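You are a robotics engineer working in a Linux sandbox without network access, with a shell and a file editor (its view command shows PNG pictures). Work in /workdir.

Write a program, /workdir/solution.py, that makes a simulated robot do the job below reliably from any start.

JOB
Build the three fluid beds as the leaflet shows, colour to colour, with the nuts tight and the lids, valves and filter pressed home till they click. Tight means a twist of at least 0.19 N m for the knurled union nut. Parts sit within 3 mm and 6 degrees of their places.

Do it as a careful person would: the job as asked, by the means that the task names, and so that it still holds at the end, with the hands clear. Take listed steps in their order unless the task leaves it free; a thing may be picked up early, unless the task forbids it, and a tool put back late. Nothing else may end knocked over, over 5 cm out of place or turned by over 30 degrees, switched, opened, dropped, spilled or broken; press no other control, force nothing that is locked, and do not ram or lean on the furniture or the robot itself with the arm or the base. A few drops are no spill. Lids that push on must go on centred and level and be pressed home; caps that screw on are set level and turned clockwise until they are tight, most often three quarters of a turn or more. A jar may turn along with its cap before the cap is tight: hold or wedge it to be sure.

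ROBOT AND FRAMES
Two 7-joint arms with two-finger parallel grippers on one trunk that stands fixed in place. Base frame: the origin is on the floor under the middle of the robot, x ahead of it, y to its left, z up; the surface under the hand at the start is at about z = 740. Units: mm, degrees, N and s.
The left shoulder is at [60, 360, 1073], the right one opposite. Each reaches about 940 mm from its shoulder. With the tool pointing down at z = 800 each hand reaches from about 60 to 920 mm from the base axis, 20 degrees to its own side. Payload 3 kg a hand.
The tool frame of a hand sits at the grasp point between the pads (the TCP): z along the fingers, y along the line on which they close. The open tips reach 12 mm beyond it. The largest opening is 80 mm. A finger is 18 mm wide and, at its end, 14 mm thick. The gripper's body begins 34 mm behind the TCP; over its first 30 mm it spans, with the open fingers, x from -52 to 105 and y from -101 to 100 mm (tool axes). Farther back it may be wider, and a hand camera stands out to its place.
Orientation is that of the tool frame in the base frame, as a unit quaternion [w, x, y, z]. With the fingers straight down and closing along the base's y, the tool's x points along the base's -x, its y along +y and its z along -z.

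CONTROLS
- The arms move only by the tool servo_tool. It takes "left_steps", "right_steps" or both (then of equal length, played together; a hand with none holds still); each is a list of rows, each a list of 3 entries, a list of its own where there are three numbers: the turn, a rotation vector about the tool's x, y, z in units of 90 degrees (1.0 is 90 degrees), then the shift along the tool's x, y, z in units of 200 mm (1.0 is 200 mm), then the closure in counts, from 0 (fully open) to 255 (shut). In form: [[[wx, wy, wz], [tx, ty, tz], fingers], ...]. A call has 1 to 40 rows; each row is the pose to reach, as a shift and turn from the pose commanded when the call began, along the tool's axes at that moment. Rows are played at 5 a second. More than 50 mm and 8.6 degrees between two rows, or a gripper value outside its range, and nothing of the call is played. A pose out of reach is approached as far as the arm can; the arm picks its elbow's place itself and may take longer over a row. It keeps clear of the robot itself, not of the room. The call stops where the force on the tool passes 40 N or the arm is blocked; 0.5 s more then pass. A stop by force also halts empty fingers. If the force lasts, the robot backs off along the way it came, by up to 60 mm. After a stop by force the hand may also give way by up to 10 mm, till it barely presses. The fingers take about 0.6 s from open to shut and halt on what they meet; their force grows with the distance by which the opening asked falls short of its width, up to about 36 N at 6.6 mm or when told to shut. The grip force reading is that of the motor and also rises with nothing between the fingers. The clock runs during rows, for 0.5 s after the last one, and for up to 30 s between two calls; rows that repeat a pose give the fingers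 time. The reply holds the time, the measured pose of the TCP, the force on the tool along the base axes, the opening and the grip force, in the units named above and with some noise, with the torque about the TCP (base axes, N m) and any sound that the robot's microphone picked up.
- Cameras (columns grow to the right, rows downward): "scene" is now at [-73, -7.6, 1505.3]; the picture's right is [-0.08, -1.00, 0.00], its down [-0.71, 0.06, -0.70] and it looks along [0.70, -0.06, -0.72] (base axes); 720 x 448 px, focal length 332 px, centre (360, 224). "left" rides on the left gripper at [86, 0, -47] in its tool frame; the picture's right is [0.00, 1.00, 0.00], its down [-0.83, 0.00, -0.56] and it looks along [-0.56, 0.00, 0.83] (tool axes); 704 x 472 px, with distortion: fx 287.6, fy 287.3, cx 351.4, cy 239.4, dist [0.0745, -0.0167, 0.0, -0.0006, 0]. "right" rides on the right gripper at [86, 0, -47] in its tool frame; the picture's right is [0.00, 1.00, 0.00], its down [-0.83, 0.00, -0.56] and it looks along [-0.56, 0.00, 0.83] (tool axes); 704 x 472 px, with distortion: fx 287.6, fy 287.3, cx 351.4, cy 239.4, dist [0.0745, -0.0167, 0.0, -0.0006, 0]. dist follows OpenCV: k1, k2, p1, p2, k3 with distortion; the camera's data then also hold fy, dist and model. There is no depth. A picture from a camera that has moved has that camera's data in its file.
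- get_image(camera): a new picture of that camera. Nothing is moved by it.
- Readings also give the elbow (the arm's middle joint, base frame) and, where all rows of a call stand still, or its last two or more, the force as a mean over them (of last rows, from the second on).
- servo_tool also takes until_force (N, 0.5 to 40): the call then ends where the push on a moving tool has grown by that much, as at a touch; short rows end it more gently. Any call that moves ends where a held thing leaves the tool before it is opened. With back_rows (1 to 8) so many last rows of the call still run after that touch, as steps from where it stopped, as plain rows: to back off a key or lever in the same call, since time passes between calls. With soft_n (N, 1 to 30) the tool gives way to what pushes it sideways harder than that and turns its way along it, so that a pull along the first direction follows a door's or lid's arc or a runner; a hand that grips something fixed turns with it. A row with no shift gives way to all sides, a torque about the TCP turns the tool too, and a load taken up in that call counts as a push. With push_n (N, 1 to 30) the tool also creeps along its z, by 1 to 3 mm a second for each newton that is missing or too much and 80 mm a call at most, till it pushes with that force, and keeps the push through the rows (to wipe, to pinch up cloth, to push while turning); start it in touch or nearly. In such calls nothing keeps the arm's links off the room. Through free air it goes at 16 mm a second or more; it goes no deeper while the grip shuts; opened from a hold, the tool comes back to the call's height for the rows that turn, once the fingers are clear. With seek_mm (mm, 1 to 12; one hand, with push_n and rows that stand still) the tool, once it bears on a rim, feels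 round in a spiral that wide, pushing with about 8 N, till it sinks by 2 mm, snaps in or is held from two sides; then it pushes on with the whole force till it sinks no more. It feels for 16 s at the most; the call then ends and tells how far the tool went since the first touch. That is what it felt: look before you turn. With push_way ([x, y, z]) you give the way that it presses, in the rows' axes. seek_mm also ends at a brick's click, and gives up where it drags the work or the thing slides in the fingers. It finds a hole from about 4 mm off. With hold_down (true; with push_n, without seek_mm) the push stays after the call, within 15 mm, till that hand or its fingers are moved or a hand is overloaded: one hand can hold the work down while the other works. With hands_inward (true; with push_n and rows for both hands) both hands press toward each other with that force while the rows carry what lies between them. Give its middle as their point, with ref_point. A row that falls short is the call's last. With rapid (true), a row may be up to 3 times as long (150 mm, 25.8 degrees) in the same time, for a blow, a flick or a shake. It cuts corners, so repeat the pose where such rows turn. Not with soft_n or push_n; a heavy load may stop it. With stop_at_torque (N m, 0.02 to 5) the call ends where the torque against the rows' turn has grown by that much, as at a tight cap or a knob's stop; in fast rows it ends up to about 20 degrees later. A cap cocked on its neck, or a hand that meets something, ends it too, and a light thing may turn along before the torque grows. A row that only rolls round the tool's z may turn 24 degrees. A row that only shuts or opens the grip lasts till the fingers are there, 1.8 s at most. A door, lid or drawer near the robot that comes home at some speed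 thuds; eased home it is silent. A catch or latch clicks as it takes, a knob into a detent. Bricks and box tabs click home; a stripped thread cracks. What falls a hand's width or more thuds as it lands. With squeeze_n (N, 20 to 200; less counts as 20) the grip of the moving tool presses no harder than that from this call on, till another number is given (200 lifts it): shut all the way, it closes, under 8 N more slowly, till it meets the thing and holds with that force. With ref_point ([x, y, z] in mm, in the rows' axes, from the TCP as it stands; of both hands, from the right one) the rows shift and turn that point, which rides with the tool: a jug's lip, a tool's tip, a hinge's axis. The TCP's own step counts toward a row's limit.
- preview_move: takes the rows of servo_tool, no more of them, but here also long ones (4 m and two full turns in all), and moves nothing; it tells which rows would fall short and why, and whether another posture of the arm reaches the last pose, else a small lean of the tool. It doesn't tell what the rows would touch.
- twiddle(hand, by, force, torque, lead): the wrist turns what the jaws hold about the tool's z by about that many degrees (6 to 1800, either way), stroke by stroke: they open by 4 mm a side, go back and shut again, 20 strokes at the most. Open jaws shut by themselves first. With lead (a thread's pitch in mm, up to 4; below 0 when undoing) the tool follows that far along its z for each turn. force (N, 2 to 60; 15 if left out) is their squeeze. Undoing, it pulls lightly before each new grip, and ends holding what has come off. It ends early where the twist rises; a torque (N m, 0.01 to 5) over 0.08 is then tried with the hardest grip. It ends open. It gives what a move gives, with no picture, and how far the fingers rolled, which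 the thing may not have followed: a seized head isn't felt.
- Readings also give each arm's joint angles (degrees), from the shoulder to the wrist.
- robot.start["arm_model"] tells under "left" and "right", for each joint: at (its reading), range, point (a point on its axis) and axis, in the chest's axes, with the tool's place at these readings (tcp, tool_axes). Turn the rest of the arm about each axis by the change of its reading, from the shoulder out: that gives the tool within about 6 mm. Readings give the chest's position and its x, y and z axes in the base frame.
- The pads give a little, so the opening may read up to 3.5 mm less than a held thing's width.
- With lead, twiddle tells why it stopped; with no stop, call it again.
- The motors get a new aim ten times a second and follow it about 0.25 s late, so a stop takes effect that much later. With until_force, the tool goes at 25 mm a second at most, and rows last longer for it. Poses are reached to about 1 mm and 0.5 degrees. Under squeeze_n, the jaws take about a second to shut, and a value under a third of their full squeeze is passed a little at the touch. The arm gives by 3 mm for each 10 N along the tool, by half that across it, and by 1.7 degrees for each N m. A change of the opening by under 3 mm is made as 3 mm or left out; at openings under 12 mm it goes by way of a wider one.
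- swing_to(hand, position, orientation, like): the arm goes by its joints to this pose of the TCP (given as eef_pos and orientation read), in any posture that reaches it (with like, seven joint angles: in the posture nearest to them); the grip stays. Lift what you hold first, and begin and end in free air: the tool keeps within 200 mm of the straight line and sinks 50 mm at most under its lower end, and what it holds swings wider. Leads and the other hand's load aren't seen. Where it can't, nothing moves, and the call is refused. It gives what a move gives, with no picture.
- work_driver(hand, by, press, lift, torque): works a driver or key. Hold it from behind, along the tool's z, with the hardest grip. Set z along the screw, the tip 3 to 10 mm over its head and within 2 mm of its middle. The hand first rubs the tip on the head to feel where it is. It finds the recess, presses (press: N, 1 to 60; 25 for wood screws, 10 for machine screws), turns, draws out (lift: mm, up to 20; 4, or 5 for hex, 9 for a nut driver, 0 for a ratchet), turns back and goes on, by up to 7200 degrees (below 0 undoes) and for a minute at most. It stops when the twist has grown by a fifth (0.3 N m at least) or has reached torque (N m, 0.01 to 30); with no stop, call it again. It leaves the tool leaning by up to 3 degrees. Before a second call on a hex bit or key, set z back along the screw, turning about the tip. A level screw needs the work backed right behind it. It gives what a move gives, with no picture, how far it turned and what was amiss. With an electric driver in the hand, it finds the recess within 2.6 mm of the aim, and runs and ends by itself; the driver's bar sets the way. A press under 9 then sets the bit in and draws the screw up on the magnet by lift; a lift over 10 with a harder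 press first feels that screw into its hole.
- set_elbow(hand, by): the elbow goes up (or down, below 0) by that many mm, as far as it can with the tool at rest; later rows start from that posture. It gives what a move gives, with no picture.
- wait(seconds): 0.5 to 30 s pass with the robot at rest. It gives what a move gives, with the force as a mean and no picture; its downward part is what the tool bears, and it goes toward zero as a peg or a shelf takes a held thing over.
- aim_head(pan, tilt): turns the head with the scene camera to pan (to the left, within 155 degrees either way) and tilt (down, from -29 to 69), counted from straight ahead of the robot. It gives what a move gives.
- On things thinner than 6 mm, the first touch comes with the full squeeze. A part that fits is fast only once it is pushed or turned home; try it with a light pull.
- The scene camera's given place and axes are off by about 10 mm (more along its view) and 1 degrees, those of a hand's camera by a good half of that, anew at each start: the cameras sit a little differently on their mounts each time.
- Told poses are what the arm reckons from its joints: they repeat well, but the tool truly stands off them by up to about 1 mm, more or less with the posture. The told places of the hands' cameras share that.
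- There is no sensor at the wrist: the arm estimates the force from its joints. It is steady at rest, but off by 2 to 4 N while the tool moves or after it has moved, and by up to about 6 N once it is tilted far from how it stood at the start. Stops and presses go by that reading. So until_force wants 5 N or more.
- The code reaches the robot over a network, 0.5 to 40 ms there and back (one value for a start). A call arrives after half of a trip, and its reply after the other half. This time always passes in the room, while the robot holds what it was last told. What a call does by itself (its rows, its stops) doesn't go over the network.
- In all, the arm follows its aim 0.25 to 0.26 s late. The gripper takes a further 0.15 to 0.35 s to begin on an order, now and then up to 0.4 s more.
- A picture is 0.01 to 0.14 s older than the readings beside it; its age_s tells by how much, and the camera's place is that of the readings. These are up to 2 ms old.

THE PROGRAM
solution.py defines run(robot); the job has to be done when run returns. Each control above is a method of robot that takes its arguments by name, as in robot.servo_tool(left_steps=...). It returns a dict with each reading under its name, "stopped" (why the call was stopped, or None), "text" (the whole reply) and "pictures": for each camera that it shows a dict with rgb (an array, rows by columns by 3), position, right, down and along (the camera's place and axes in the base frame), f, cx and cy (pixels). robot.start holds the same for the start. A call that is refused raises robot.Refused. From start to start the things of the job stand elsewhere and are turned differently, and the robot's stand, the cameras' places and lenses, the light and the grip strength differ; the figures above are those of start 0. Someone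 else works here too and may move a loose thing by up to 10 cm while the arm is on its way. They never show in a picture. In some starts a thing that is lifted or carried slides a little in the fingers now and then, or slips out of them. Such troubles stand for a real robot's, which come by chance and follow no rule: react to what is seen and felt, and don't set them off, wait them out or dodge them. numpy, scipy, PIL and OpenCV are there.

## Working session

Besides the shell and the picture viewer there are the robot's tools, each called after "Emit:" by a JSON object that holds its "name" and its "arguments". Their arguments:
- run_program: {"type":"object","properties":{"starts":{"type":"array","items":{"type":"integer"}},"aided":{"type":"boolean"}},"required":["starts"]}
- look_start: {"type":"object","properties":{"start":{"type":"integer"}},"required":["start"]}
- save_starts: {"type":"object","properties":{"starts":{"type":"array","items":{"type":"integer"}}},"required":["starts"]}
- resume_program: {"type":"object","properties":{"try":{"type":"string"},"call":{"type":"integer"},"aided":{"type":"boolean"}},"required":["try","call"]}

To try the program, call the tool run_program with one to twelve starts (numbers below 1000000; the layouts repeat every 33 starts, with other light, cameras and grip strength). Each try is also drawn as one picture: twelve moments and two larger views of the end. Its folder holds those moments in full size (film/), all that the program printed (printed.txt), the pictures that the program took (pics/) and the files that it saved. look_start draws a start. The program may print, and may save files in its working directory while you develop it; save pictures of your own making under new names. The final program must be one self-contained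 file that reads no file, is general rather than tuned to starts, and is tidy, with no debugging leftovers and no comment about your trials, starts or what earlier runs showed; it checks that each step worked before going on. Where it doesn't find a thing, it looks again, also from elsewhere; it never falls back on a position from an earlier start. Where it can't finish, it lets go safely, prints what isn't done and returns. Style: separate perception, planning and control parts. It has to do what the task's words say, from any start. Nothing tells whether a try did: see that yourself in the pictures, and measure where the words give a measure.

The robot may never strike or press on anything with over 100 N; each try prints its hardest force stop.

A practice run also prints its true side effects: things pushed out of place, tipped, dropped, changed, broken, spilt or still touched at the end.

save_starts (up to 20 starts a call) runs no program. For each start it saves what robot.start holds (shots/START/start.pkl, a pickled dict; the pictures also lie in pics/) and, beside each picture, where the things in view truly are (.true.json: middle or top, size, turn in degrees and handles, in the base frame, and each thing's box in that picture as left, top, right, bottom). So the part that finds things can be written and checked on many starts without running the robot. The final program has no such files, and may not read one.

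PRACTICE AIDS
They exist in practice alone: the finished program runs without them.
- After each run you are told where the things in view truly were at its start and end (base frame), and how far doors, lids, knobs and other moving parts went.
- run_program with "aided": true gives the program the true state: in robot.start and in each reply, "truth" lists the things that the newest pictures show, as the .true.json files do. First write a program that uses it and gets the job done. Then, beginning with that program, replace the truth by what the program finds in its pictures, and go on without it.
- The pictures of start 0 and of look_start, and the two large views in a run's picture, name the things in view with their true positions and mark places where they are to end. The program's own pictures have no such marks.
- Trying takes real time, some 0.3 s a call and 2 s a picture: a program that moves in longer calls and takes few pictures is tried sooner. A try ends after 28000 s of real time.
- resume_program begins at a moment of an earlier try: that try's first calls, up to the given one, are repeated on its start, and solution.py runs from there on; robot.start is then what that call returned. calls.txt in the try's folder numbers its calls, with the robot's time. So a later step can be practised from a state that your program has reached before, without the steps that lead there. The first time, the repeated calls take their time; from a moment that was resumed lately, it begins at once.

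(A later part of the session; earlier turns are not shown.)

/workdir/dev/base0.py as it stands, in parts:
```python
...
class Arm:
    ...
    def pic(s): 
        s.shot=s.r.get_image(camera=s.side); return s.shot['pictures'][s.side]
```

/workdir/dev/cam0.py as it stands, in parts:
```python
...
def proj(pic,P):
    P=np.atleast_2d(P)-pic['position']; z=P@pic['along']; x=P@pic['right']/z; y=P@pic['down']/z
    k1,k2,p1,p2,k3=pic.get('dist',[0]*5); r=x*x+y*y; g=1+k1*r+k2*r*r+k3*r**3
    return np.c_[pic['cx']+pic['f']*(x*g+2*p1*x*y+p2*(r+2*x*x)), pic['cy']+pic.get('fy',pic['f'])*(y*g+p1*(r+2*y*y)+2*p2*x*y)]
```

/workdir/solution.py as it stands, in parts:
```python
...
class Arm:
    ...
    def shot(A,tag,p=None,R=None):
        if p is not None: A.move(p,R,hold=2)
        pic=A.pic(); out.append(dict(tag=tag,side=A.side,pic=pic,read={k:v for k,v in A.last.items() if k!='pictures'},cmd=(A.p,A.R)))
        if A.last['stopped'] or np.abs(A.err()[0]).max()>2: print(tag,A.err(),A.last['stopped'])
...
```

View /tmp/m.png

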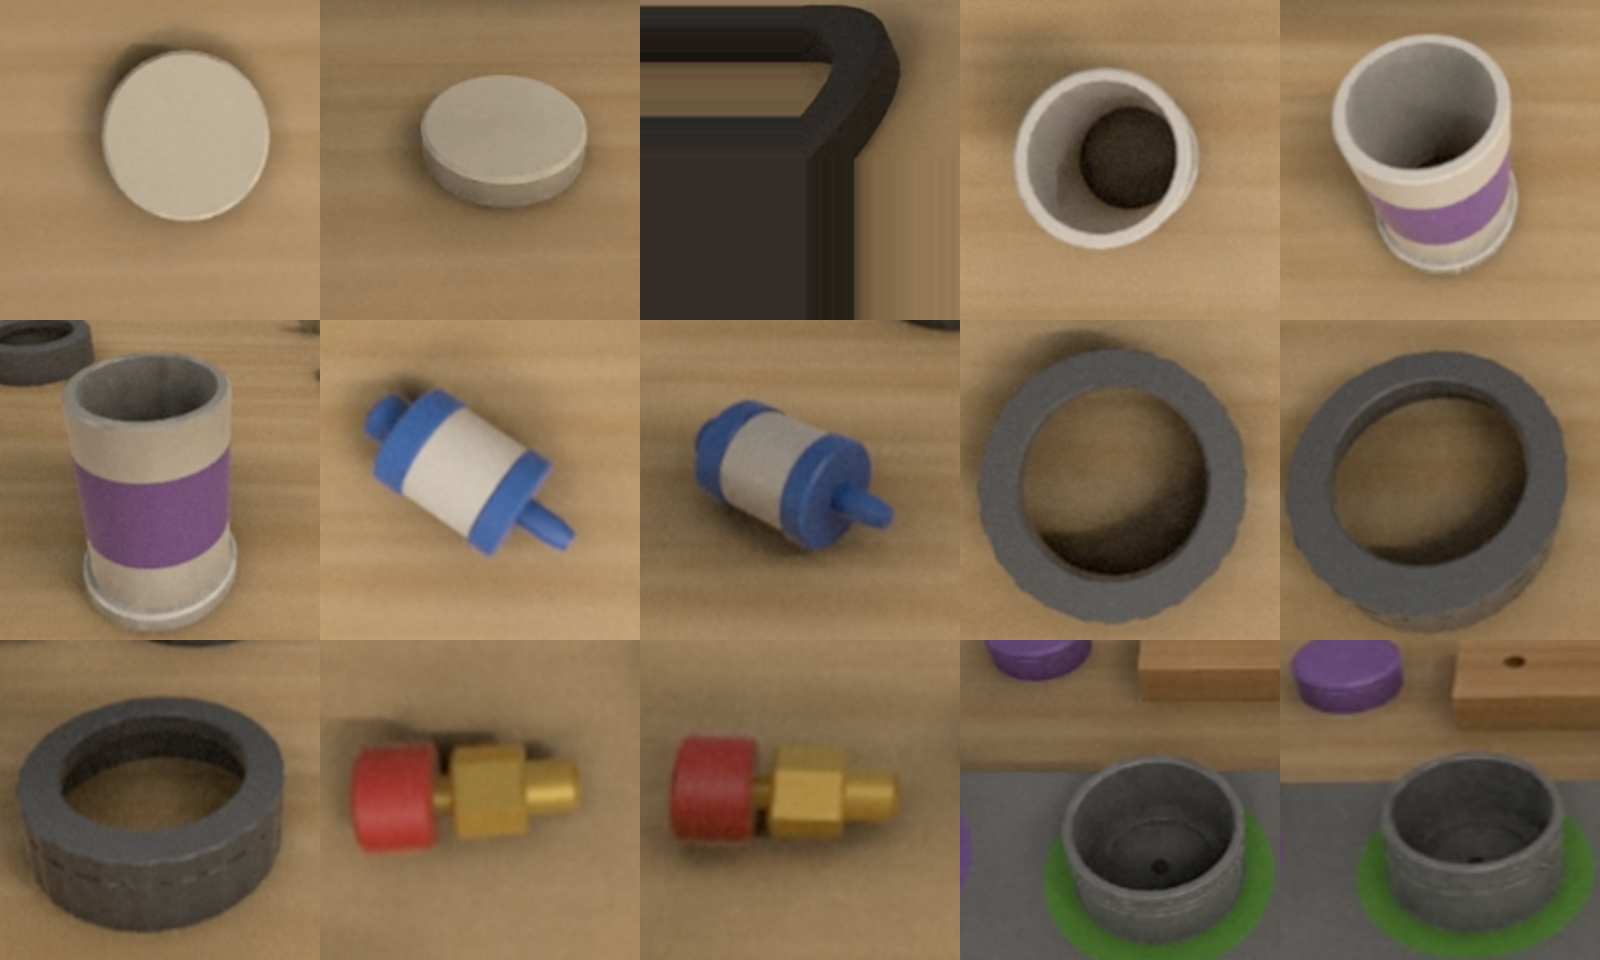

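```bash
cd /workdir; cat > dev/meas.py <<'E'
import pickle,numpy as np,cv2,sys
sys.path.insert(0,'/workdir/dev'); from cam0 import *
from scipy.spatial.transform import Rotation as Rot
from scipy.optimize import least_squares
from scipy.ndimage import map_coordinates, gaussian_filter1d
np.set_printoptions(precision=2,suppress=True,linewidth=170)
def corr(pic,c):
    M=np.c_[pic['right'],pic['down'],pic['along']]; q=dict(pic)
    q['position']=pic['position']+M@c[:3]; M=M@Rot.from_rotvec(np.radians(c[3:6])).as_matrix()
    q['right'],q['down'],q['along']=M.T
    if len(c)>6: q['f']=pic['f']*(1+c[6]/100); q['fy']=pic['fy']*(1+c[6]/100)
    return q
def back(pic,uv,z):
    K=np.array([[pic['f'],0,pic['cx']],[0,pic['fy'],pic['cy']],[0,0,1]])
    n=cv2.undistortPoints(np.array(uv,float).reshape(-1,1,2),K,np.array(pic['dist'])).reshape(-1,2)
    d=n[:,:1]*pic['right']+n[:,1:]*pic['down']+pic['along']
    return pic['position']+d*((z-pic['position'][2])/d[:,2:])
def edges(pic,P,T,reach):
    u=proj(pic,P); t=proj(pic,P+T*.1)-u; t/=np.linalg.norm(t,axis=1)[:,None]; n=np.c_[t[:,1],-t[:,0]]
    s=np.arange(-reach-2,reach+2.01,.25); q=u[:,None]+n[:,None]*s[None,:,None]
    pr=cv2.remap(pic['rgb'].astype(np.float32),q[...,0].astype(np.float32),q[...,1].astype(np.float32),cv2.INTER_CUBIC)
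    g=np.linalg.norm(gaussian_filter1d(pr,2.5,axis=1,order=1),axis=2)[:,8:-8]*4; s=s[8:-8]
    k=g.argmax(1); ok=(k>0)&(k<len(s)-1); k=np.clip(k,1,len(s)-2); i=np.arange(len(k))
    a,b,c=g[i,k-1],g[i,k],g[i,k+1]; o=s[k]+.125*(a-c)/np.minimum(a-2*b+c,-1e-6)
    ok&=(b>3)&(u[:,0]>8)&(u[:,0]<695)&(u[:,1]>8)&(u[:,1]<463)&~((u[:,1]>360)&(np.abs(u[:,0]-352)>95))
    return u+n*o[:,None],n,ok
def circ(c,r,n=48,a0=0,a1=360):
    a=np.radians(np.linspace(a0,a1,n,endpoint=False)); return np.array(c)+r*np.c_[np.cos(a),np.sin(a),0*a], np.c_[-np.sin(a),np.cos(a),0*a]
def line(a,b,n=30):
    a=np.array(a,float);b=np.array(b,float); return a+(b-a)*np.linspace(.05,.95,n)[:,None], np.tile((b-a)/np.linalg.norm(b-a),(n,1))
def fit(views,model,par,free,reaches,vis=None):
    par=dict(par)
    def setp(x):
        p=dict(par);k=0
        for f in free:
            m=np.size(par[f]); p[f]=x[k:k+m] if m>1 else x[k]; k+=m
        return p
    for reach in reaches:
        obs=[]
        for s in views:
            pc=corr(s['pic'],par[s['side']]); C=model(par,pc); P=np.vstack([c[0] for c in C]);T=np.vstack([c[1] for c in C])
            e,n,ok=edges(pc,P,T,reach)
            if vis: ok&=vis(par,pc,P)
            obs.append((e,n,ok))
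        x0=np.hstack([par[f] for f in free]).astype(float)
        def res(x):
            p=setp(x); r=[]
            for s,(e,n,ok) in zip(views,obs):
                pc=corr(s['pic'],p[s['side']]); P=np.vstack([c[0] for c in model(p,pc)])
                r.append(((proj(pc,P)-e)*n).sum(1)[ok])
            return np.hstack(r+[(x-x0)*.3])
        o=least_squares(res,x0,loss='cauchy',f_scale=max(.4,reach/4),max_nfev=15); par=setp(o.x)
    print('median resid',np.median(np.abs(o.fun)),len(o.fun))
    return par
def draw(s,model,par,box=None,k=3):
    pc=corr(s['pic'],par[s['side']]); im=cv2.resize((255*(pc['rgb']/255.)**.7).astype(np.uint8),None,fx=k,fy=k,interpolation=cv2.INTER_CUBIC)
    U=proj(pc,np.vstack([c[0] for c in model(par,pc)]))
    for u in U: cv2.circle(im,tuple(np.round((u+.5)*k-.5).astype(int).tolist()),1,(0,255,255),-1)
    a=np.maximum((U.min(0)-10)*k,0).astype(int);b=((U.max(0)+10)*k).astype(int)
    return im[a[1]:b[1],a[0]:b[0]][::-1,::-1,::-1]
E
cat > /tmp/a.py <<'E'
import sys; sys.path.insert(0,'/workdir/dev')
from meas import *
S=pickle.load(open('runs/004_start2/shots.pkl','rb'))
for s in S[0:14:3]:
    q=s['read'][s['side']+'_orientation'];R=Rot.from_quat(q[1:]+q[:1]).as_matrix();p=s['pic']
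    print(R.T@(p['position']-s['read'][s['side']+'_eef_pos']),R.T@p['along']*100,R.T@p['right']*100)
p=S[0]['pic']
xs=np.arange(820,520,-.5);ys=np.arange(300,-200,-.5);X,Y=np.meshgrid(xs,ys,indexing='ij')
u=proj(p,np.c_[X.ravel(),Y.ravel(),X.ravel()*0+766]).reshape(*X.shape,2).astype(np.float32)
cv2.imwrite('/tmp/m.png',cv2.remap(p['rgb'],u[...,0],u[...,1],1)[...,::-1])
E
python3 /tmp/a.py
```

```text
[ 84.96   0.54 -47.81] [-56.22   0.13  82.7 ] [  0.13 100.    -0.07]
[ 85.67   0.78 -47.7 ] [-56.13   0.15  82.76] [ 0.29 99.99  0.02]
[ 85.1    0.57 -47.5 ] [-56.16   0.16  82.74] [  0.15 100.    -0.09]
[ 85.18   0.64 -48.01] [-56.15   0.18  82.74] [  0.23 100.    -0.05]
[ 86.47   0.58 -48.13] [-56.17   0.13  82.73] [  0.28 100.     0.03]
```

View /tmp/m.png

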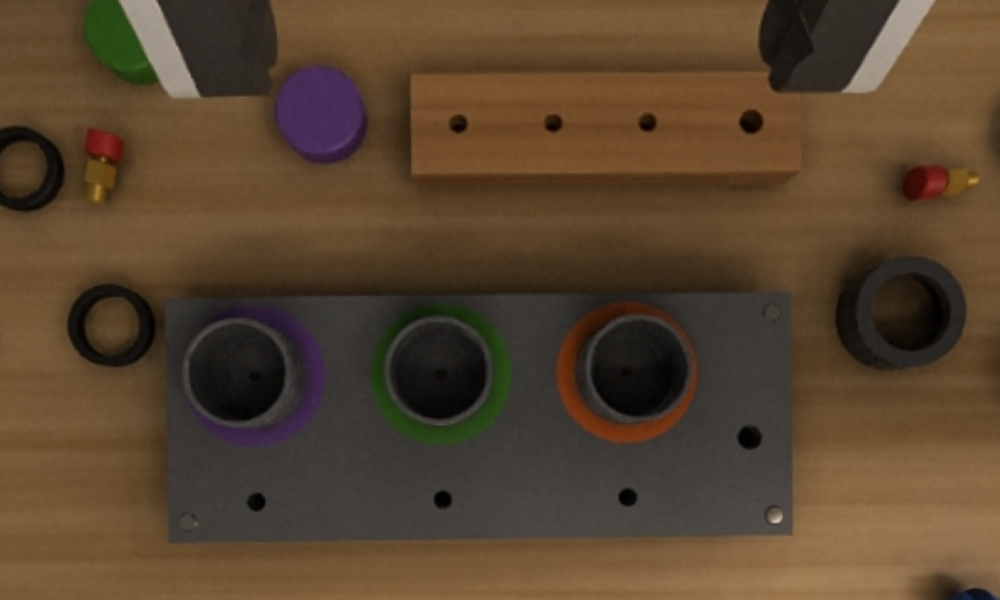

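```bash
cd /workdir; cat > dev/ba0.py <<'E'
import sys; sys.path.insert(0,'/workdir/dev')
from meas import *
S=pickle.load(open('runs/004_start2/shots.pkl','rb'))
par=dict(left=np.zeros(7),right=np.zeros(7),pose=np.array([633,79.5,766,.6]),pitch=92.5,vx=-62.5,vr=4.5,fx=-33,fy=-154,fr=6,cr=34.5,rimz=24,ri=22.8,ro=25.3,e=np.array([-82,39,-175,137.]))
def tf(p,C):
    R=Rot.from_euler('z',p['pose'][3],degrees=True).as_matrix(); return [(a@R.T+p['pose'][:3],b@R.T) for a,b in C]
def m1(p,pc):
    C=[circ([p['vx'],k*p['pitch'],0],p['vr'],20) for k in(-1,0,1)]+[circ([p['fx'],p['fy'],0],p['fr'],20)]
    x0,x1,y0,y1=p['e']; C+=[line([x0,y0,0],[x0,y1,0]),line([x1,y0,0],[x1,y1,0]),line([x0,y0,0],[x1,y0,0]),line([x0,y1,0],[x1,y1,0])]
    C+=[circ([0,k*p['pitch'],0],p['cr'],40) for k in(-1,0,1)]
    return tf(p,C)
def m2(p,pc): return m1(p,pc)+tf(p,[circ([0,k*p['pitch'],p['rimz']],r) for k in(-1,0,1) for r in(p['ri'],p['ro'])])
if __name__=='__main__':
    V=S[:14]
    par=fit(V,m1,par,['pose'],[12,8]); print(par['pose'])
    par['left']=np.zeros(6);par['right']=np.zeros(6)
    par=fit(V,m1,par,['pose','left','right'],[8,6,4]); print(par['pose'],par['left'],par['right'])
    par=fit(V,m1,par,['pose','left','right','pitch','vx','vr','fx','fy','fr','cr','e'],[4,3,2]); print(par)
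    par=fit(V,m2,par,['rimz'],[4,3])
    par['left']=np.r_[par['left'],0];par['right']=np.r_[par['right'],0]
    par=fit(V,m2,par,list(par),[2,2,1.5]); print({k:np.round(v,2).tolist() for k,v in par.items()})
    for s in V: print(fit([s],m2,par,['pose'],[2,1.5])['pose']-par['pose'])
    pickle.dump(par,open('/tmp/par.pkl','wb'))
    cv2.imwrite('/tmp/m.png',draw(S[6],m2,par,k=2))
E
time python3 dev/ba0.py
```

```text
median resid 2.8243686119969973 3685
[632.67  79.85 767.24   0.66]
median resid 0.8811817332018614 3396
[626.89  84.52 768.4    0.41] [ 6.65 -2.72 -4.22  0.54 -0.32  0.18] [ 0.89 -6.63 -1.67 -0.92  0.47  0.46]
median resid 0.22196890144225584 2981
{'left': array([ 7.34, -3.37, -9.93,  0.27, -0.41,  0.37]), 'right': array([ 1.63, -6.61, -7.05, -1.04,  0.17,  0.82]), 'pose': array([627.42,  85.42, 768.24,   0.2 ]), 'pitch': np.float64(95.04941730785504), 'vx': np.float64(-64.11652116119406), 'vr': np.float64(4.702675319296541), 'fx': np.float64(-34.12881223977818), 'fy': np.float64(-157.90712111464305), 'fr': np.float64(6.187037796222332), 'cr': np.float64(35.892249793563636), 'rimz': 24, 'ri': 22.8, 'ro': 25.3, 'e': array([ -84.58,   40.26, -179.74,  140.15])}
median resid 0.4776993220723174 6163
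median resid 0.22441978811104724 5597
{'left': [7.49, -3.41, -9.98, 0.25, -0.43, 0.32, -0.24], 'right': [1.08, -6.55, -8.12, -1.0, 0.28, 0.8, 0.74], 'pose': [627.34, 85.46, 768.28, 0.24], 'pitch': 95.28, 'vx': -64.18, 'vr': 4.7, 'fx': -34.1, 'fy': -158.28, 'fr': 6.2, 'cr': 35.98, 'rimz': 23.33, 'ri': 22.98, 'ro': 25.73, 'e': [-84.63, 40.43, -180.16, 140.37]}
median resid 0.13404044992277372 578
[-0.03 -0.08 -0.11  0.01]
median resid 0.13030233142959569 587
[ 0.01 -0.08  0.13 -0.01]
median resid 0.15361473169579123 521
[ 0.04 -0.04  0.02  0.04]
median resid 0.14823444166228306 549
[-0.    0.01 -0.   -0.04]
median resid 0.1495769030810163 420
[ 0.05 -0.03 -0.1  -0.04]
median resid 0.12388019996861852 576
[-0.03  0.07  0.02  0.01]
median resid 0.1571955473206212 540
[-0.02  0.07 -0.07  0.03]
median resid 0.5635276551217319 312
[-0.03  0.16 -0.14 -0.07]
median resid 0.674797015132989 248
[ 0.34  0.04 -0.38 -0.12]
median resid 0.598934077456428 253
[ 0.28  0.18 -0.13 -0.35]
median resid 0.6066980335994825 264
[-0.45 -0.03  0.97  0.03]
median resid 0.55058379351283 259
[ 0.16 -0.19  0.63 -0.26]
median resid 0.5550895612141385 265
[-0.17  0.14  0.4   0.3 ]
median resid 0.5753930539862293 239
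[ 0.07 -0.16 -0.33  0.19]
real	0m25.746s
user	0m35.651s
sys	0m0.294s
```

View /tmp/m.png

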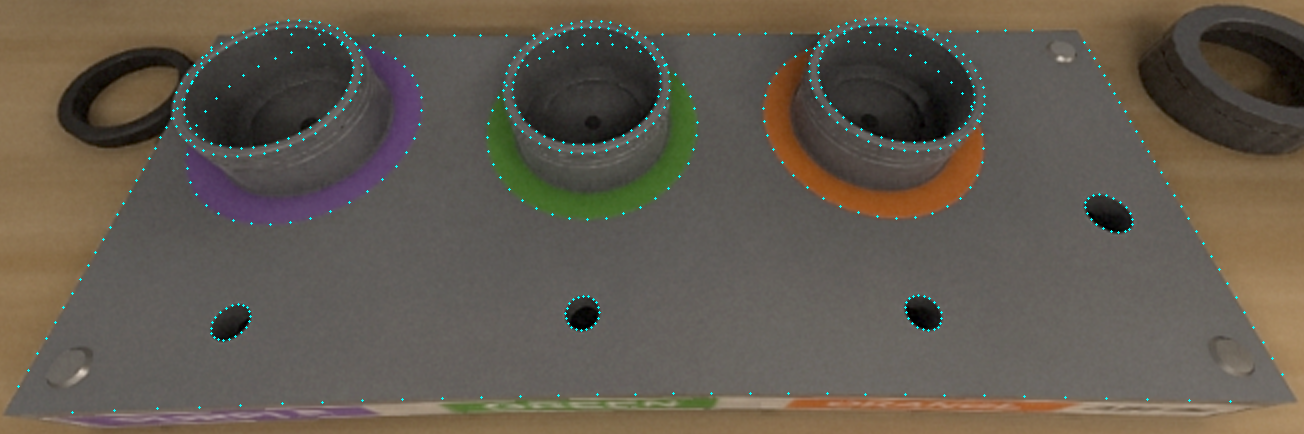

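```bash
cd /workdir; cat > /tmp/a.py <<'E'
import sys; sys.path.insert(0,'/workdir/dev')
from ba0 import *
par=pickle.load(open('/tmp/par.pkl','rb')); par['right']=np.zeros(6); par['left']=par['left'][:6]
par=fit(S[7:14],m1,par,['right'],[20,16,12,8,6,4,2]); print(par['right'])
par=fit(S[:14],m2,par,list(par),[2,2,1.5]); print({k:np.round(v,2).tolist() for k,v in par.items()})
for s in S[7:14]: print(fit([s],m2,par,['pose'],[2,1.5])['pose']-par['pose'])
pickle.dump(par,open('dev/par2.pkl','wb'))
par['left']=np.r_[par['left'],0];par['right']=np.r_[par['right'],0]
par=fit(S[:14],m2,par,list(par),[2,1.5]); print({k:np.round(v,2).tolist() for k,v in par.items()})
E
python3 /tmp/a.py | grep -v resid; cat > /tmp/b.py <<'E'
import sys; sys.path.insert(0,'/workdir/dev')
from ba0 import *
P0=pickle.load(open('dev/par2.pkl','rb')); cam={k:P0[k] for k in('left','right')}
def front(c,r,pc,w=60):
    d=pc['position']-c; a=np.degrees(np.arctan2(d[1],d[0])); return circ(c,r,24,a-w,a+w)
def rear(c,r,pc,w=50):
    d=pc['position']-c; a=np.degrees(np.arctan2(d[1],d[0]))+180; return circ(c,r,24,a-w,a+w)
def show(n,p): print(n,{k:np.round(v,2).tolist() for k,v in p.items() if k not in cam})
T=[]
def add(s,m,p): T.append(cv2.resize(draw(s,m,p,k=4),(300,300)))
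m=lambda p,pc:[circ([*p['c'],p['h']],p['r']),front(np.r_[p['c'],740],p['rb'],pc)]
p=fit(S[14:17],m,dict(cam,c=np.array([415,181.]),h=750,r=22,rb=22),['c','h','r','rb'],[5,3,2]);show('disc',p);add(S[16],m,p)
m=lambda p,pc:[circ([*p['c'],p['h']],p['r']),circ([*p['c'],p['h']],p['ri']),front(np.r_[p['c'],740],p['rb'],pc),front(np.r_[p['c'],p['b0']],p['r'],pc),front(np.r_[p['c'],p['b1']],p['r'],pc)]
p=fit(S[27:29],m,dict(cam,c=np.array([483,-350.]),h=802,r=20,ri=17,rb=22,b0=760,b1=786),['c','h','r','rb','ri','b0','b1'],[6,3,2]);show('tube',p);add(S[28],m,p)
m=lambda p,pc:[circ([*p['c'],p['h']],p['r']),circ([*p['c'],p['h']],p['ri']),front(np.r_[p['c'],740],p['rb'],pc)]
p=fit(S[32:35],m,dict(cam,c=np.array([626,-262.]),h=759,r=29.5,ri=21,rb=29),['c','h','r','rb','ri'],[5,3,2]);show('nut',p);add(S[34],m,p)
def rev(p,pc,segs):
    a=np.array([np.cos(np.radians(p['az']))*np.cos(np.radians(p['el'])),np.sin(np.radians(p['az']))*np.cos(np.radians(p['el'])),np.sin(np.radians(p['el']))]);C=[]
    v=pc['position']-p['c'];v-=a*(v@a);D=np.linalg.norm(v);v/=D;w=np.cross(a,v)
    for k in segs:
        if len(k)==3:
            s0,s1,r=k
            for sg in(1,-1):
                o=r*(v*r/D+sg*w*np.sqrt(1-(r/D)**2)); C.append(line(p['c']+a*s0+o,p['c']+a*s1+o,8))
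        else:
            s,r=k;t=np.linspace(-1.2,1.2,12)[:,None];C.append((p['c']+a*s+r*(v*np.cos(t)+w*np.sin(t)),-v*np.sin(t)+w*np.cos(t)))
    return C
m=lambda p,pc:rev(p,pc,[(7,17,p['rk']),(-7,2,p['rh']),(-16,-9,p['rs']),(18,p['rk']-.5),(p['k0'],p['rk']),(p['h1'],p['rh']),(p['h0'],p['rh']),(p['tip'],3)])
p=fit(S[35:38],m,dict(cam,c=np.array([731,-190.,748]),az=90,el=6,rk=8.5,rh=7.5,rs=4,k0=6,h1=3,h0=-8,tip=-18),['c','az','el'],[6,4,3]);
p=fit(S[35:38],m,p,['c','az','el','rk','rh','rs','k0','h1','h0','tip'],[3,2,2]);show('valve',p);add(S[36],m,p)
m=lambda p,pc:rev(p,pc,[(-15,-11,p['rk']),(9,13,p['rk']),(-8,6,p['rw']),(16,20,p['rn']),(-23,-19,p['rs']),(p['a'],p['rk']),(p['b'],p['rk']),(p['d'],p['rk']),(p['e'],p['rk']),(p['L'],2),(-p['L'],4)])
p=fit(S[29:32],m,dict(cam,c=np.array([489,-214.,753]),az=237,el=0,rk=13,rw=12.5,rn=3.5,rs=6,a=-16,b=-10,d=8,e=14,L=26),['c','az'],[6,4,3]);
p=fit(S[29:32],m,p,['c','az','rk','rw','rs','rn','a','b','d','e','L'],[4,3,2]);show('filter',p);add(S[29],m,p)
def m(p,pc):
    C=[]
    for k in(-1,0,1):
        c=tf(P0,[(np.array([[0,k*P0['pitch'],0.]]),np.zeros((1,3)))])[0][0][0]
        C+=[circ(c+[0,0,p['fz']],p['hr'],12),rear(c+[0,0,p['lz']],p['lr'],pc,80)]
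    return C
p=fit([S[i] for i in(0,1,5,8,12)],m,dict(cam,fz=0,hr=3,lz=4,lr=17),['fz','hr','lz','lr'],[4,3,2]);show('socket',p)
T.append(cv2.resize(draw(S[1],m,p,k=4),(1500,300)))
cv2.imwrite('/tmp/m.png',np.vstack([np.hstack(T[:5]),np.clip(T[5]*2.,0,255).astype(np.uint8)]))
E
python3 /tmp/b.py
```

```text
[-1.07 -2.41 12.03 -0.1   0.85 -0.85]
{'left': [7.4, -3.07, -9.66, 0.34, -0.33, 0.24], 'right': [-0.54, -2.26, 12.85, -0.08, 0.86, -0.88], 'pose': [627.05, 85.76, 768.92, 0.32], 'pitch': 94.67, 'vx': -63.72, 'vr': 4.6, 'fx': -33.82, 'fy': -157.27, 'fr': 6.11, 'cr': 35.74, 'rimz': 23.26, 'ri': 22.8, 'ro': 25.55, 'e': [-84.1, 40.26, -178.97, 139.5]}
[-0.06 -0.24  0.3  -0.05]
[-0.04 -0.11 -0.3  -0.04]
[-0.08  0.22  0.1   0.01]
[ 0.14  0.07  0.16 -0.01]
[ 0.13  0.66  0.08 -0.07]
[-0.54  0.18  0.24 -0.04]
[ 0.09  0.34 -0.06 -0.02]
{'left': [7.4, -3.24, -9.67, 0.34, -0.34, 0.22, 0.44], 'right': [-0.63, -2.42, 12.44, -0.08, 0.89, -0.9, 0.65], 'pose': [626.94, 85.65, 768.84, 0.34], 'pitch': 94.32, 'vx': -63.5, 'vr': 4.59, 'fx': -33.7, 'fy': -156.71, 'fr': 6.08, 'cr': 35.6, 'rimz': 23.18, 'ri': 22.72, 'ro': 25.46, 'e': [-83.8, 40.08, -178.31, 138.94]}
median resid 0.2689922850430714 198
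disc {'c': [416.06, 180.95], 'h': 748.99, 'r': 22.29, 'rb': 21.89}
median resid 0.24202564914442526 325
tube {'c': [483.8, -349.39], 'h': 802.79, 'r': 19.72, 'ri': 16.74, 'rb': 20.72, 'b0': 762.2, 'b1': 788.81}
median resid 0.3951231825285463 335
nut {'c': [625.93, -261.84], 'h': 759.62, 'r': 29.19, 'ri': 20.67, 'rb': 28.8}
median resid 0.6766502931644829 308
median resid 0.38570010732760884 306
valve {'c': [731.93, -189.43, 749.02], 'az': 95.89, 'el': 6.74, 'rk': 8.54, 'rh': 7.16, 'rs': 4.17, 'k0': 6.01, 'h1': 2.63, 'h0': -8.69, 'tip': -16.7}
median resid 0.6551686407278444 347
median resid 0.2934724319382191 423
filter {'c': [489.68, -212.87, 753.65], 'az': 237.66, 'el': 0, 'rk': 12.72, 'rw': 12.05, 'rn': 3.33, 'rs': 6.08, 'a': -17.89, 'b': -9.97, 'd': 7.84, 'e': 14.74, 'L': 27.69}
median resid 0.28672670390827837 461
socket {'fz': 0.24, 'hr': 2.88, 'lz': 2.42, 'lr': 17.02}
```

View /tmp/m.png

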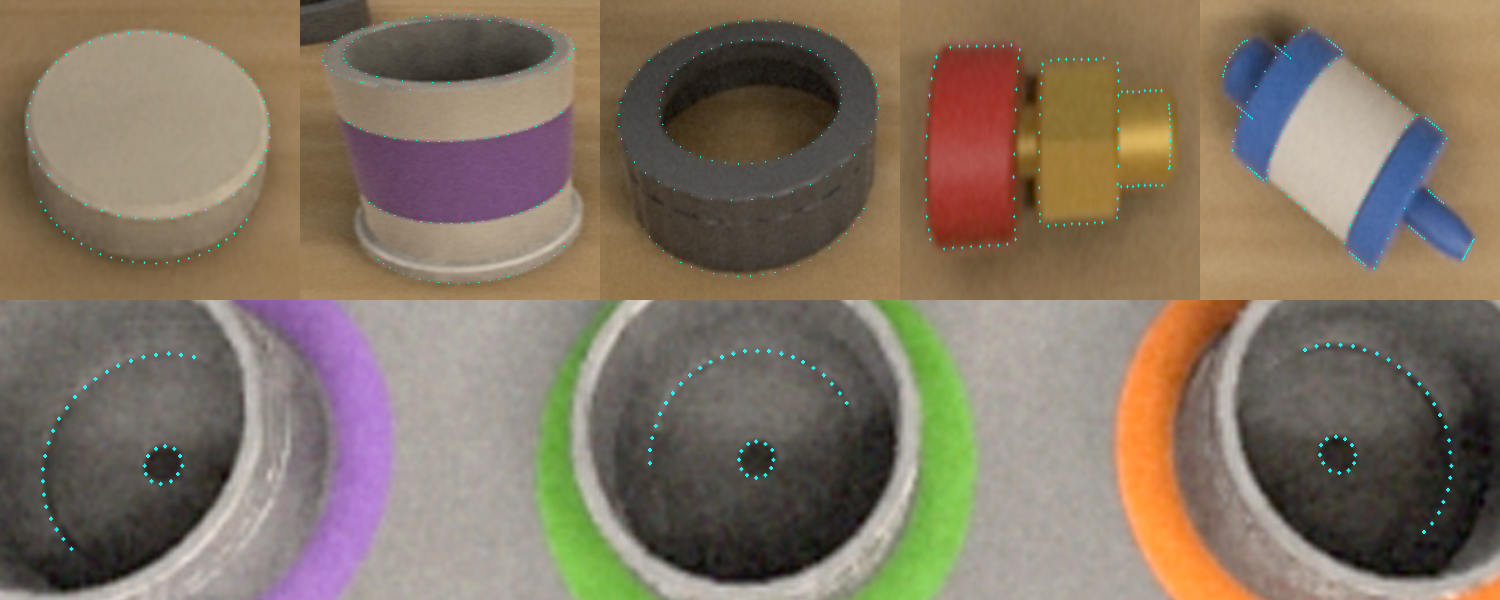

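```bash
cd /workdir
cat > dev/base0.py <<'E'
import numpy as np, cv2, pickle, time
from scipy.spatial.transform import Rotation as Rot
np.set_printoptions(precision=2,suppress=True,linewidth=170)
def rot(axis, deg):
    a=np.asarray(axis,float); return Rot.from_rotvec(a/np.linalg.norm(a)*np.radians(deg)).as_matrix()
DOWN=np.diag([-1.,1.,-1.]); Z=np.array([0,0,1.])
def tool_rot(yaw=0., pitch=0.):
    return rot([0,0,1],yaw)@rot([0,1,0],-pitch)@DOWN
OUT=[]
class Arm:
    def __init__(s, robot, side, grip=None):
        s.r=robot; s.side=side; s.last=robot.start if 'clock' in robot.start else robot.wait(seconds=.5)
        s.p,s.R=s.meas(); s.grip=int(round((80-s.width)/80*255)) if grip is None else grip
    def meas(s):
        q=s.last[s.side+'_orientation']
        return np.array(s.last[s.side+'_eef_pos'],float), Rot.from_quat([q[1],q[2],q[3],q[0]]).as_matrix()
    @property
    def width(s): return s.last[s.side+'_width']
    @property
    def force(s): return np.array(s.last[s.side+'_contact_force'])
    @property
    def moment(s): return np.array(s.last[s.side+'_moment'])
    def extra(s): return [l for l in s.last['text'].split('\n') if not l.startswith(('left_','right_','chest','head','clock','left joints','right joints'))]
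    def say(s,t=''): print(t,s.meas()[0],'F',s.force,'M',s.moment,'w',s.width,s.last[s.side+'_gripper_force'],s.last['stopped'] or '',*s.extra())
    def move(s,p=None,R=None,step=40.,astep=8.,grip=None,hold=0,**kw):
        p=s.p if p is None else np.asarray(p,float); R=s.R if R is None else R
        g=s.grip if grip is None else grip
        while True:
            dp=s.R.T@(p-s.p); w=np.degrees(Rot.from_matrix(s.R.T@R).as_rotvec())
            n=max(1,int(np.ceil(max(np.linalg.norm(dp)/step,np.linalg.norm(w)/astep))))
            m=min(n,40-hold)
            rows=[[(w*(i+1)/n/90).tolist(),(dp*(i+1)/n/200).tolist(),g] for i in range(m)]
            if m==n: rows+=[rows[-1]]*hold
            s.last=s.r.servo_tool(**{s.side+'_steps':rows},**kw); s.grip=g
            s.p=s.p+s.R@dp*m/n; s.R=s.R@Rot.from_rotvec(np.radians(w*m/n)).as_matrix()
            short='out of reach' in s.last['text']
            if short: s.say('SHORT')
            if s.last['stopped'] or short or 'push_n' in kw or 'soft_n' in kw or np.abs(s.err()[0]).max()>12:
                s.p,s.R=s.meas(); return s.last
            if m==n: return s.last
    def exact(s,p,R=None,n=4,tol=.15,**kw):
        R=s.R if R is None else R; p=np.array(p,float); s.move(p,R,**kw)
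        for i in range(n):
            mp,mR=s.meas()
            if np.abs(mp-p).max()<tol: break
            s.move(s.p+p-mp,R@mR.T@s.R)
        return s.meas()[0]-p
    def jaws(s,w,**kw): return s.move(grip=int(round((80-w)/80*255)),hold=2,**kw)
    def err(s):
        p,R=s.meas(); return np.round(p-s.p,2), np.round(np.degrees(Rot.from_matrix(R@s.R.T).as_rotvec()),2)
    def pic(s,tag=''): 
        s.shot=s.r.get_image(camera=s.side); pic=s.shot['pictures'][s.side]
        OUT.append(dict(tag=tag,side=s.side,pic=pic,read={k:v for k,v in s.last.items() if k!='pictures'},truth=s.shot.get('truth')))
        return pic
def save(): pickle.dump(OUT,open('shots.pkl','wb'))
E
cat dev/base0.py > solution.py; cat >> solution.py <<'E'
def run(robot):
    L=Arm(robot,'left'); Rr=Arm(robot,'right')
    robot.aim_head(pan=150,tilt=-29); robot.get_image(camera='scene')
    Rr.move([600,-200,1000],tool_rot(0,0),hold=2); L.move([600,200,1000],tool_rot(-90,0))
    L.move([600,70,1080],tool_rot(-90,50),hold=3); L.pic('hand')
    L.move([540,0,1080],tool_rot(-90,50),hold=3); L.pic('hand')
    L.move([600,30,1080],tool_rot(-90,50),hold=3)
    Rr.move(None,tool_rot(90,0),hold=2); L.last=Rr.last; L.pic('hand')
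    Rr.jaws(0); Rr.move(None,tool_rot(0,0)); Rr.move(None,tool_rot(-90,0),hold=2); L.last=Rr.last; L.pic('hand')
    Rr.move([350,-350,1000],DOWN); Rr.move([350,-350,820],tool_rot(0,-30)); Rr.pic()
    L.move([600,200,1000],DOWN)
    for tgt in ([640,85,850],[600,120,830],[640,0,840]):
        L.move(tgt,DOWN); print('moved',L.err())
        for k in range(3):
            p=L.pic(); mp,mR=L.meas(); print(mp,p['position'],mR.T@(p['position']-mp),L.force,L.moment); L.last=robot.wait(seconds=.5)
        for k in range(4):
            mp,mR=L.meas(); L.move(L.p+tgt-mp,DOWN@mR.T@L.R); print(' corr',L.meas()[0]-tgt,np.degrees(Rot.from_matrix(L.meas()[1]@DOWN).as_rotvec()),L.force,L.moment)
    for t in L.shot['truth']:
        if t['name'] not in('porous disc','sealing ring','powder tube','knurled union nut','dust lid','needle valve'): print(t)
    save()
E
```

```text
(no output)
```

Emit:
{"name": "run_program", "arguments": {"starts": [2], "aided": true}}

```text
start 2: the program ran to its end; ended at 57 s after 52 calls; force stops 0; side effects: none; picture: runs/005_start2/film.png
truly, at the start (base frame, mm): porous disc middle [842.0, 372.0, 745.0], turned -105.0 degrees; sealing ring middle [392.0, 308.0, 744.0], turned 91.0 degrees; powder tube middle [483.0, -350.0, 771.0], turned -178.0 degrees; porous disc middle [415.0, 181.0, 745.0], turned -66.0 degrees; sealing ring middle [657.0, 266.0, 744.0], turned 11.0 degrees; powder tube middle [876.0, -246.0, 771.0], turned 124.0 degrees; porous disc middle [652.0, 359.0, 745.0], turned -64.0 degrees; sealing ring middle [744.0, 315.0, 744.0], turned 41.0 degrees; powder tube middle [420.0, -10.0, 771.0], turned -147.0 degrees; knurled union nut middle [659.0, -164.0, 749.0], turned -5.0 degrees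; dust lid middle [770.0, 149.0, 747.0], turned -72.0 degrees; needle valve middle [742.0, 269.0, 748.0], turned -99.0 degrees; knurled union nut middle [626.0, -262.0, 749.0], turned -139.0 degrees; dust lid middle [815.0, 250.0, 747.0], turned -88.0 degrees; needle valve middle [731.0, -190.0, 748.0], turned -85.0 degrees; knurled union nut middle [751.0, -263.0, 749.0], turned -172.0 degrees
truly, at the end (base frame, mm): powder tube middle [876.0, -246.0, 771.0], turned 124.0 degrees; knurled union nut middle [659.0, -164.0, 749.0], turned -5.0 degrees; dust lid middle [770.0, 149.0, 747.0], turned -72.0 degrees; needle valve middle [742.0, 269.0, 748.0], turned -99.0 degrees; dust lid middle [815.0, 250.0, 747.0], turned -88.0 degrees; needle valve middle [731.0, -190.0, 748.0], turned -85.0 degrees; knurled union nut middle [751.0, -263.0, 749.0], turned -172.0 degrees; needle valve middle [855.0, -318.0, 748.0], turned 47.0 degrees; valve holder middle [760.0, -3.0, 749.0], turned -90.0 degrees; fluid bed leaflet middle [964.0, 65.0, 873.0], turned -90.0 degrees
moved (array([-0.1,  0.5,  0.1]), array([ 0.11,  0.11, -0.  ]))
[639.9  85.5 850.1] [555.1  85.5 897.3] [ 84.89   0.09 -47.03] [-1.5 -0.2 -0.9] [ 0.04 -0.15 -0.05]
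[639.7  85.1 849.9] [554.9  85.5 897.4] [ 84.8   0.3 -47.5] [-0.8  1.5  0. ] [-0.16  0.03  0.04]
[639.7  85.1 849.9] [554.9  85.5 897.3] [ 84.8    0.31 -47.4 ] [-0.7  1.4 -0.2] [-0.15  0.04  0.04]
 corr [-0.3  0.2 -0.1] [-0.11  0.    0.  ] [-0.8  1.3  0. ] [-0.14  0.04  0.04]
 corr [ 0.4 -0.2  0.3] [-0.11  0.    0.  ] [-0.1  0.  -2.1] [-0.05  0.02 -0.05]
 corr [ 0.4 -0.1  0.4] [-0.11  0.    0.  ] [-0.2 -0.1 -2. ] [-0.04  0.02 -0.05]
 corr [-0.5  0.4 -0.8] [ 0.46 -0.34  0.  ] [1.  1.1 0.1] [-0.14  0.11  0.04]
moved (array([-0.5,  0.7,  0.3]), array([-0.11, -0.11, -0.11]))
[599.5 120.7 830.3] [514.7 121.1 878. ] [ 84.7    0.13 -47.87] [-0.3 -1.  -0.1] [ 0.09 -0.11  0.05]
[599.9 120.5 830.3] [515.2 120.8 878. ] [ 84.7   0.3 -47.7] [ 0.5 -1.2 -0.2] [ 0.09 -0.06  0.05]
[599.9 120.5 830.3] [515.2 120.8 878.1] [ 84.7   0.3 -47.8] [ 0.4 -1.3 -0.3] [ 0.1  -0.07  0.05]
 corr [-0.6 -0.5 -1. ] [0.   0.11 0.  ] [0.4 0.4 0.2] [-0.06  0.04  0.16]
 corr [ 0.8 -0.2  0.1] [0. 0. 0.] [-0.7  0.7 -1.2] [-0.06 -0.11 -0.05]
 corr [-0.3  0.3  0. ] [0. 0. 0.] [-0.9  0.9 -0.6] [-0.06 -0.03 -0.09]
 corr [-0.3  0.3  0. ] [0. 0. 0.] [-0.8  0.8 -0.5] [-0.05 -0.02 -0.09]
moved (array([-0.3,  0.6, -0.1]), array([0.11, 0.11, 0.  ]))
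[639.7   0.6 839.9] [554.7   0.4 887.7] [ 85.1   -0.1  -47.63] [0.4 0.2 0.2] [-0.09  0.07  0.04]
[639.5   0.  840.1] [554.4   0.3 887.7] [ 85.1   0.3 -47.6] [ 0.3 -0.6 -1. ] [-0.03  0.09  0.  ]
[639.5   0.  840. ] [554.4   0.3 887.7] [ 85.1   0.3 -47.7] [ 0.3 -0.6 -1. ] [-0.03  0.08  0.  ]
 corr [ 0.8  0.5 -0.1] [0. 0. 0.] [-0.2 -0.3 -0.5] [-0.03  0.03 -0.02]
 corr [-0.6  0.1  0. ] [0. 0. 0.] [ 1.   0.1 -1.3] [-0.07  0.06  0.01]
 corr [ 0.5 -0.3  0.2] [0. 0. 0.] [ 0.8  0.5 -0.5] [-0.14  0.08  0.1 ]
 corr [0. 0. 0.] [0. 0. 0.] [ 0.7  0.3 -0.3] [-0.02  0.09  0.06]
{'name': 'valve holder', 'centre': [760.0, -3.0, 749.0], 'size': [206.0, 53.0, 18.0], 'yaw': -90.0, 'tilt': 0, 'foot_top_z': [740.0, 758.0]}
{'name': 'fluid bed leaflet', 'centre': [964.0, 65.0, 873.0], 'size': [420.0, 193.0, 265.0], 'yaw': -90.0, 'tilt': 0, 'foot_top_z': [740.0, 1005.0]}
```

```bash
cd /workdir
cat > /tmp/a.py <<'E'
import sys; sys.path.insert(0,'/workdir/dev')
from meas import *
S=pickle.load(open('runs/005_start2/shots.pkl','rb')); P0=pickle.load(open('dev/par2.pkl','rb'))
T=[]
for i,ax,off in[(0,0,0),(0,0,95),(2,1,0),(3,1,0)]:
    s=S[i];q=s['read']['right_orientation'];R=Rot.from_quat(q[1:]+q[:1]).as_matrix();p=np.array(s['read']['right_eef_pos']);pc=corr(s['pic'],P0['left'])
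    print(R.T@(pc['position']-p))
    k=2.5;U,V=np.meshgrid(np.arange(-120,130,1/k),np.arange(-160,30,1/k)); Q=np.zeros(U.shape+(3,));Q[...,ax]=U;Q[...,1-ax]=off;Q[...,2]=V
    u=proj(pc,Q.reshape(-1,3)@R.T+p).reshape(*U.shape,2).astype(np.float32); im=cv2.remap((255*(pc['rgb']/255.)**.7).astype(np.uint8),u[...,0],u[...,1],2)
    for a in range(-120,130,10):
        for b in range(-160,30,10): cv2.circle(im,(int((a+120)*k),int((b+160)*k)),2 if a%50==0 and b%50==0 else 0,(255,0,0) if a==0 or b==0 else (0,255,255),-1)
    T.append(im)
cv2.imwrite('/tmp/m.png',np.vstack([np.hstack(T[:2]),np.hstack(T[2:])])[...,::-1])
E
python3 /tmp/a.py
```

```text
[ -9.08 371.52 -43.3 ]
[ -9.08 371.52 -43.3 ]
[-331.63   -9.59  -43.18]
[331.93   8.45 -44.52]
```

View /tmp/m.png

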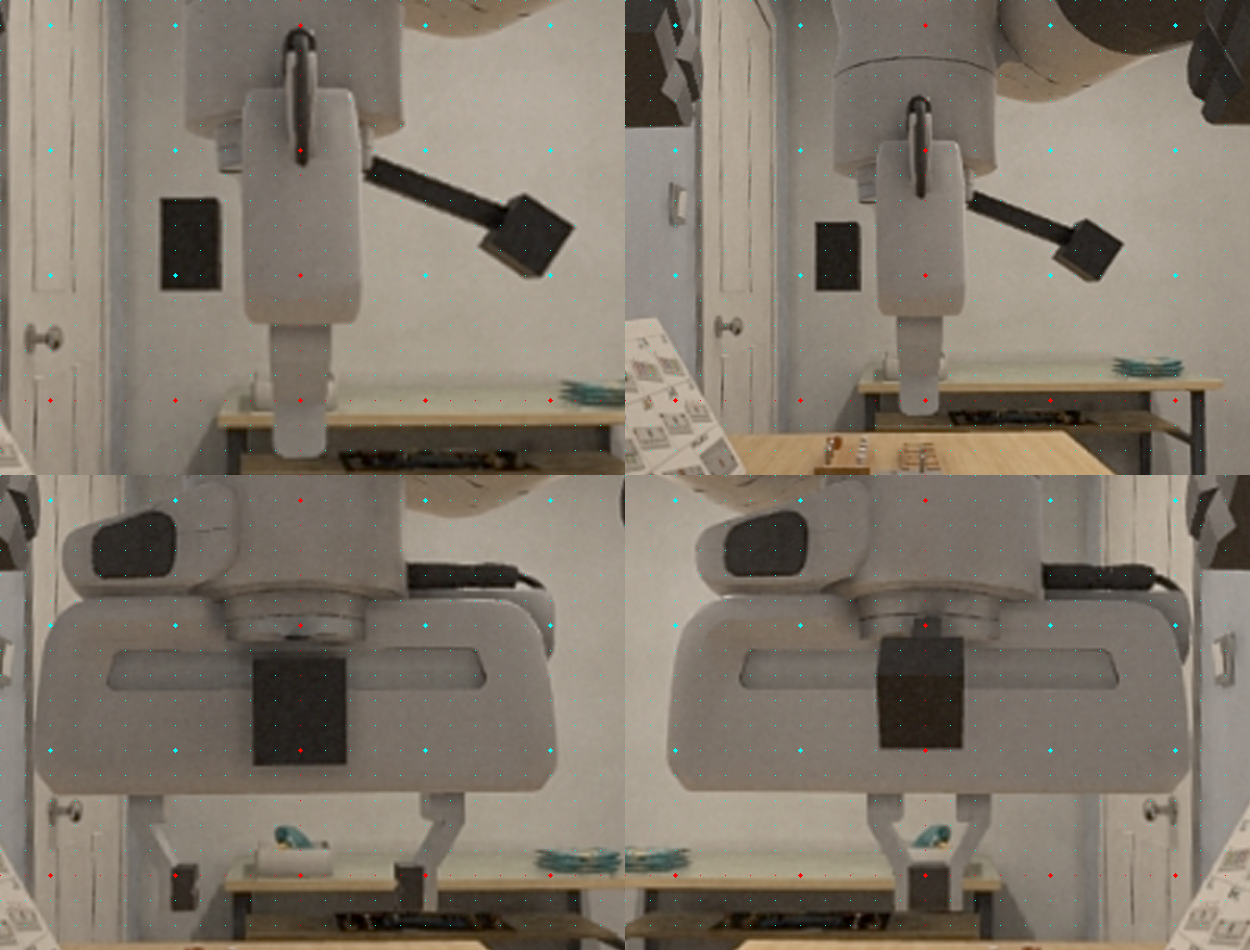

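```bash
cd /workdir
python3 - <<'E'
s=open('/workdir/dev/base0.py').read()
s=s.replace("""s.move(p,R,**kw)
        for i in range(n):""","""s.move(p,R,hold=3,**kw)
        for i in range(n):""").replace("s.move(s.p+p-mp,R@mR.T@s.R)","s.move(s.p+.7*(p-mp),hold=2)").replace("tol=.15","tol=.25")
s+='''
MAN=np.array([627.05,85.76,768.5])
def sock(k): return MAN+rot(Z,.32)@np.array([0,95.*k,0])
def pick(A,p,R,w0,w1=0,up=880,**kw):
    p=np.array(p,float); A.move([*A.p[:2],max(A.p[2],up)]); A.move([*p[:2],up],R,grip=int((80-w0)/80*255)); A.move(p+Z*15); A.exact(p,step=8); A.jaws(w1,**kw); A.move(hold=3); A.say('gripped'); A.move([*A.p[:2],up]); A.say('lifted'); A.pic('held')
def creep(A,z,dz=1.,fmax=8):
    f0=A.force[2]
    while A.p[2]>z+.01:
        A.move(A.p-Z*min(dz,A.p[2]-z),hold=1); A.say(' c')
        if A.force[2]-f0>fmax: break
def look(A,c,pitch=-20,h=75):
    A.move([*A.p[:2],max(c[2]+h,A.p[2])]); A.move(c+[55,0,h],tool_rot(0,pitch),hold=1); A.pic('look')
    for t in A.shot['truth']:
        if np.hypot(*(np.array(t['centre'])-c)[:2])<25: print({k:v for k,v in t.items() if k not in('box','size')})
'''
open('/workdir/dev/base0.py','w').write(s)
E
cat dev/base0.py > solution.py; cat >> solution.py <<'E'
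def run(robot):
    L=Arm(robot,'left'); Rr=Arm(robot,'right')
    robot.aim_head(pan=150,tilt=-29); robot.get_image(camera='scene')
    Rr.move([450,-400,1000],DOWN)
    c=sock(0)
    pick(L,[416,181,757.5],DOWN,60,squeeze_n=20)
    L.move([*c[:2],880]); print(L.exact([*c[:2],815],step=15)); L.pic('over'); L.move(L.p-3*Z); creep(L,803,1.5)
    L.jaws(52); L.say('open'); look(L,c)
    pick(L,[393,308,756.5],DOWN,60,44,squeeze_n=200)
    L.move([*c[:2],880]); print(L.exact([*c[:2],815],step=15)); L.pic('over'); L.move(L.p-4*Z); creep(L,803,1.5)
    L.jaws(52); L.say('open'); look(L,c)
    save()
E
```

```text
(no output)
```

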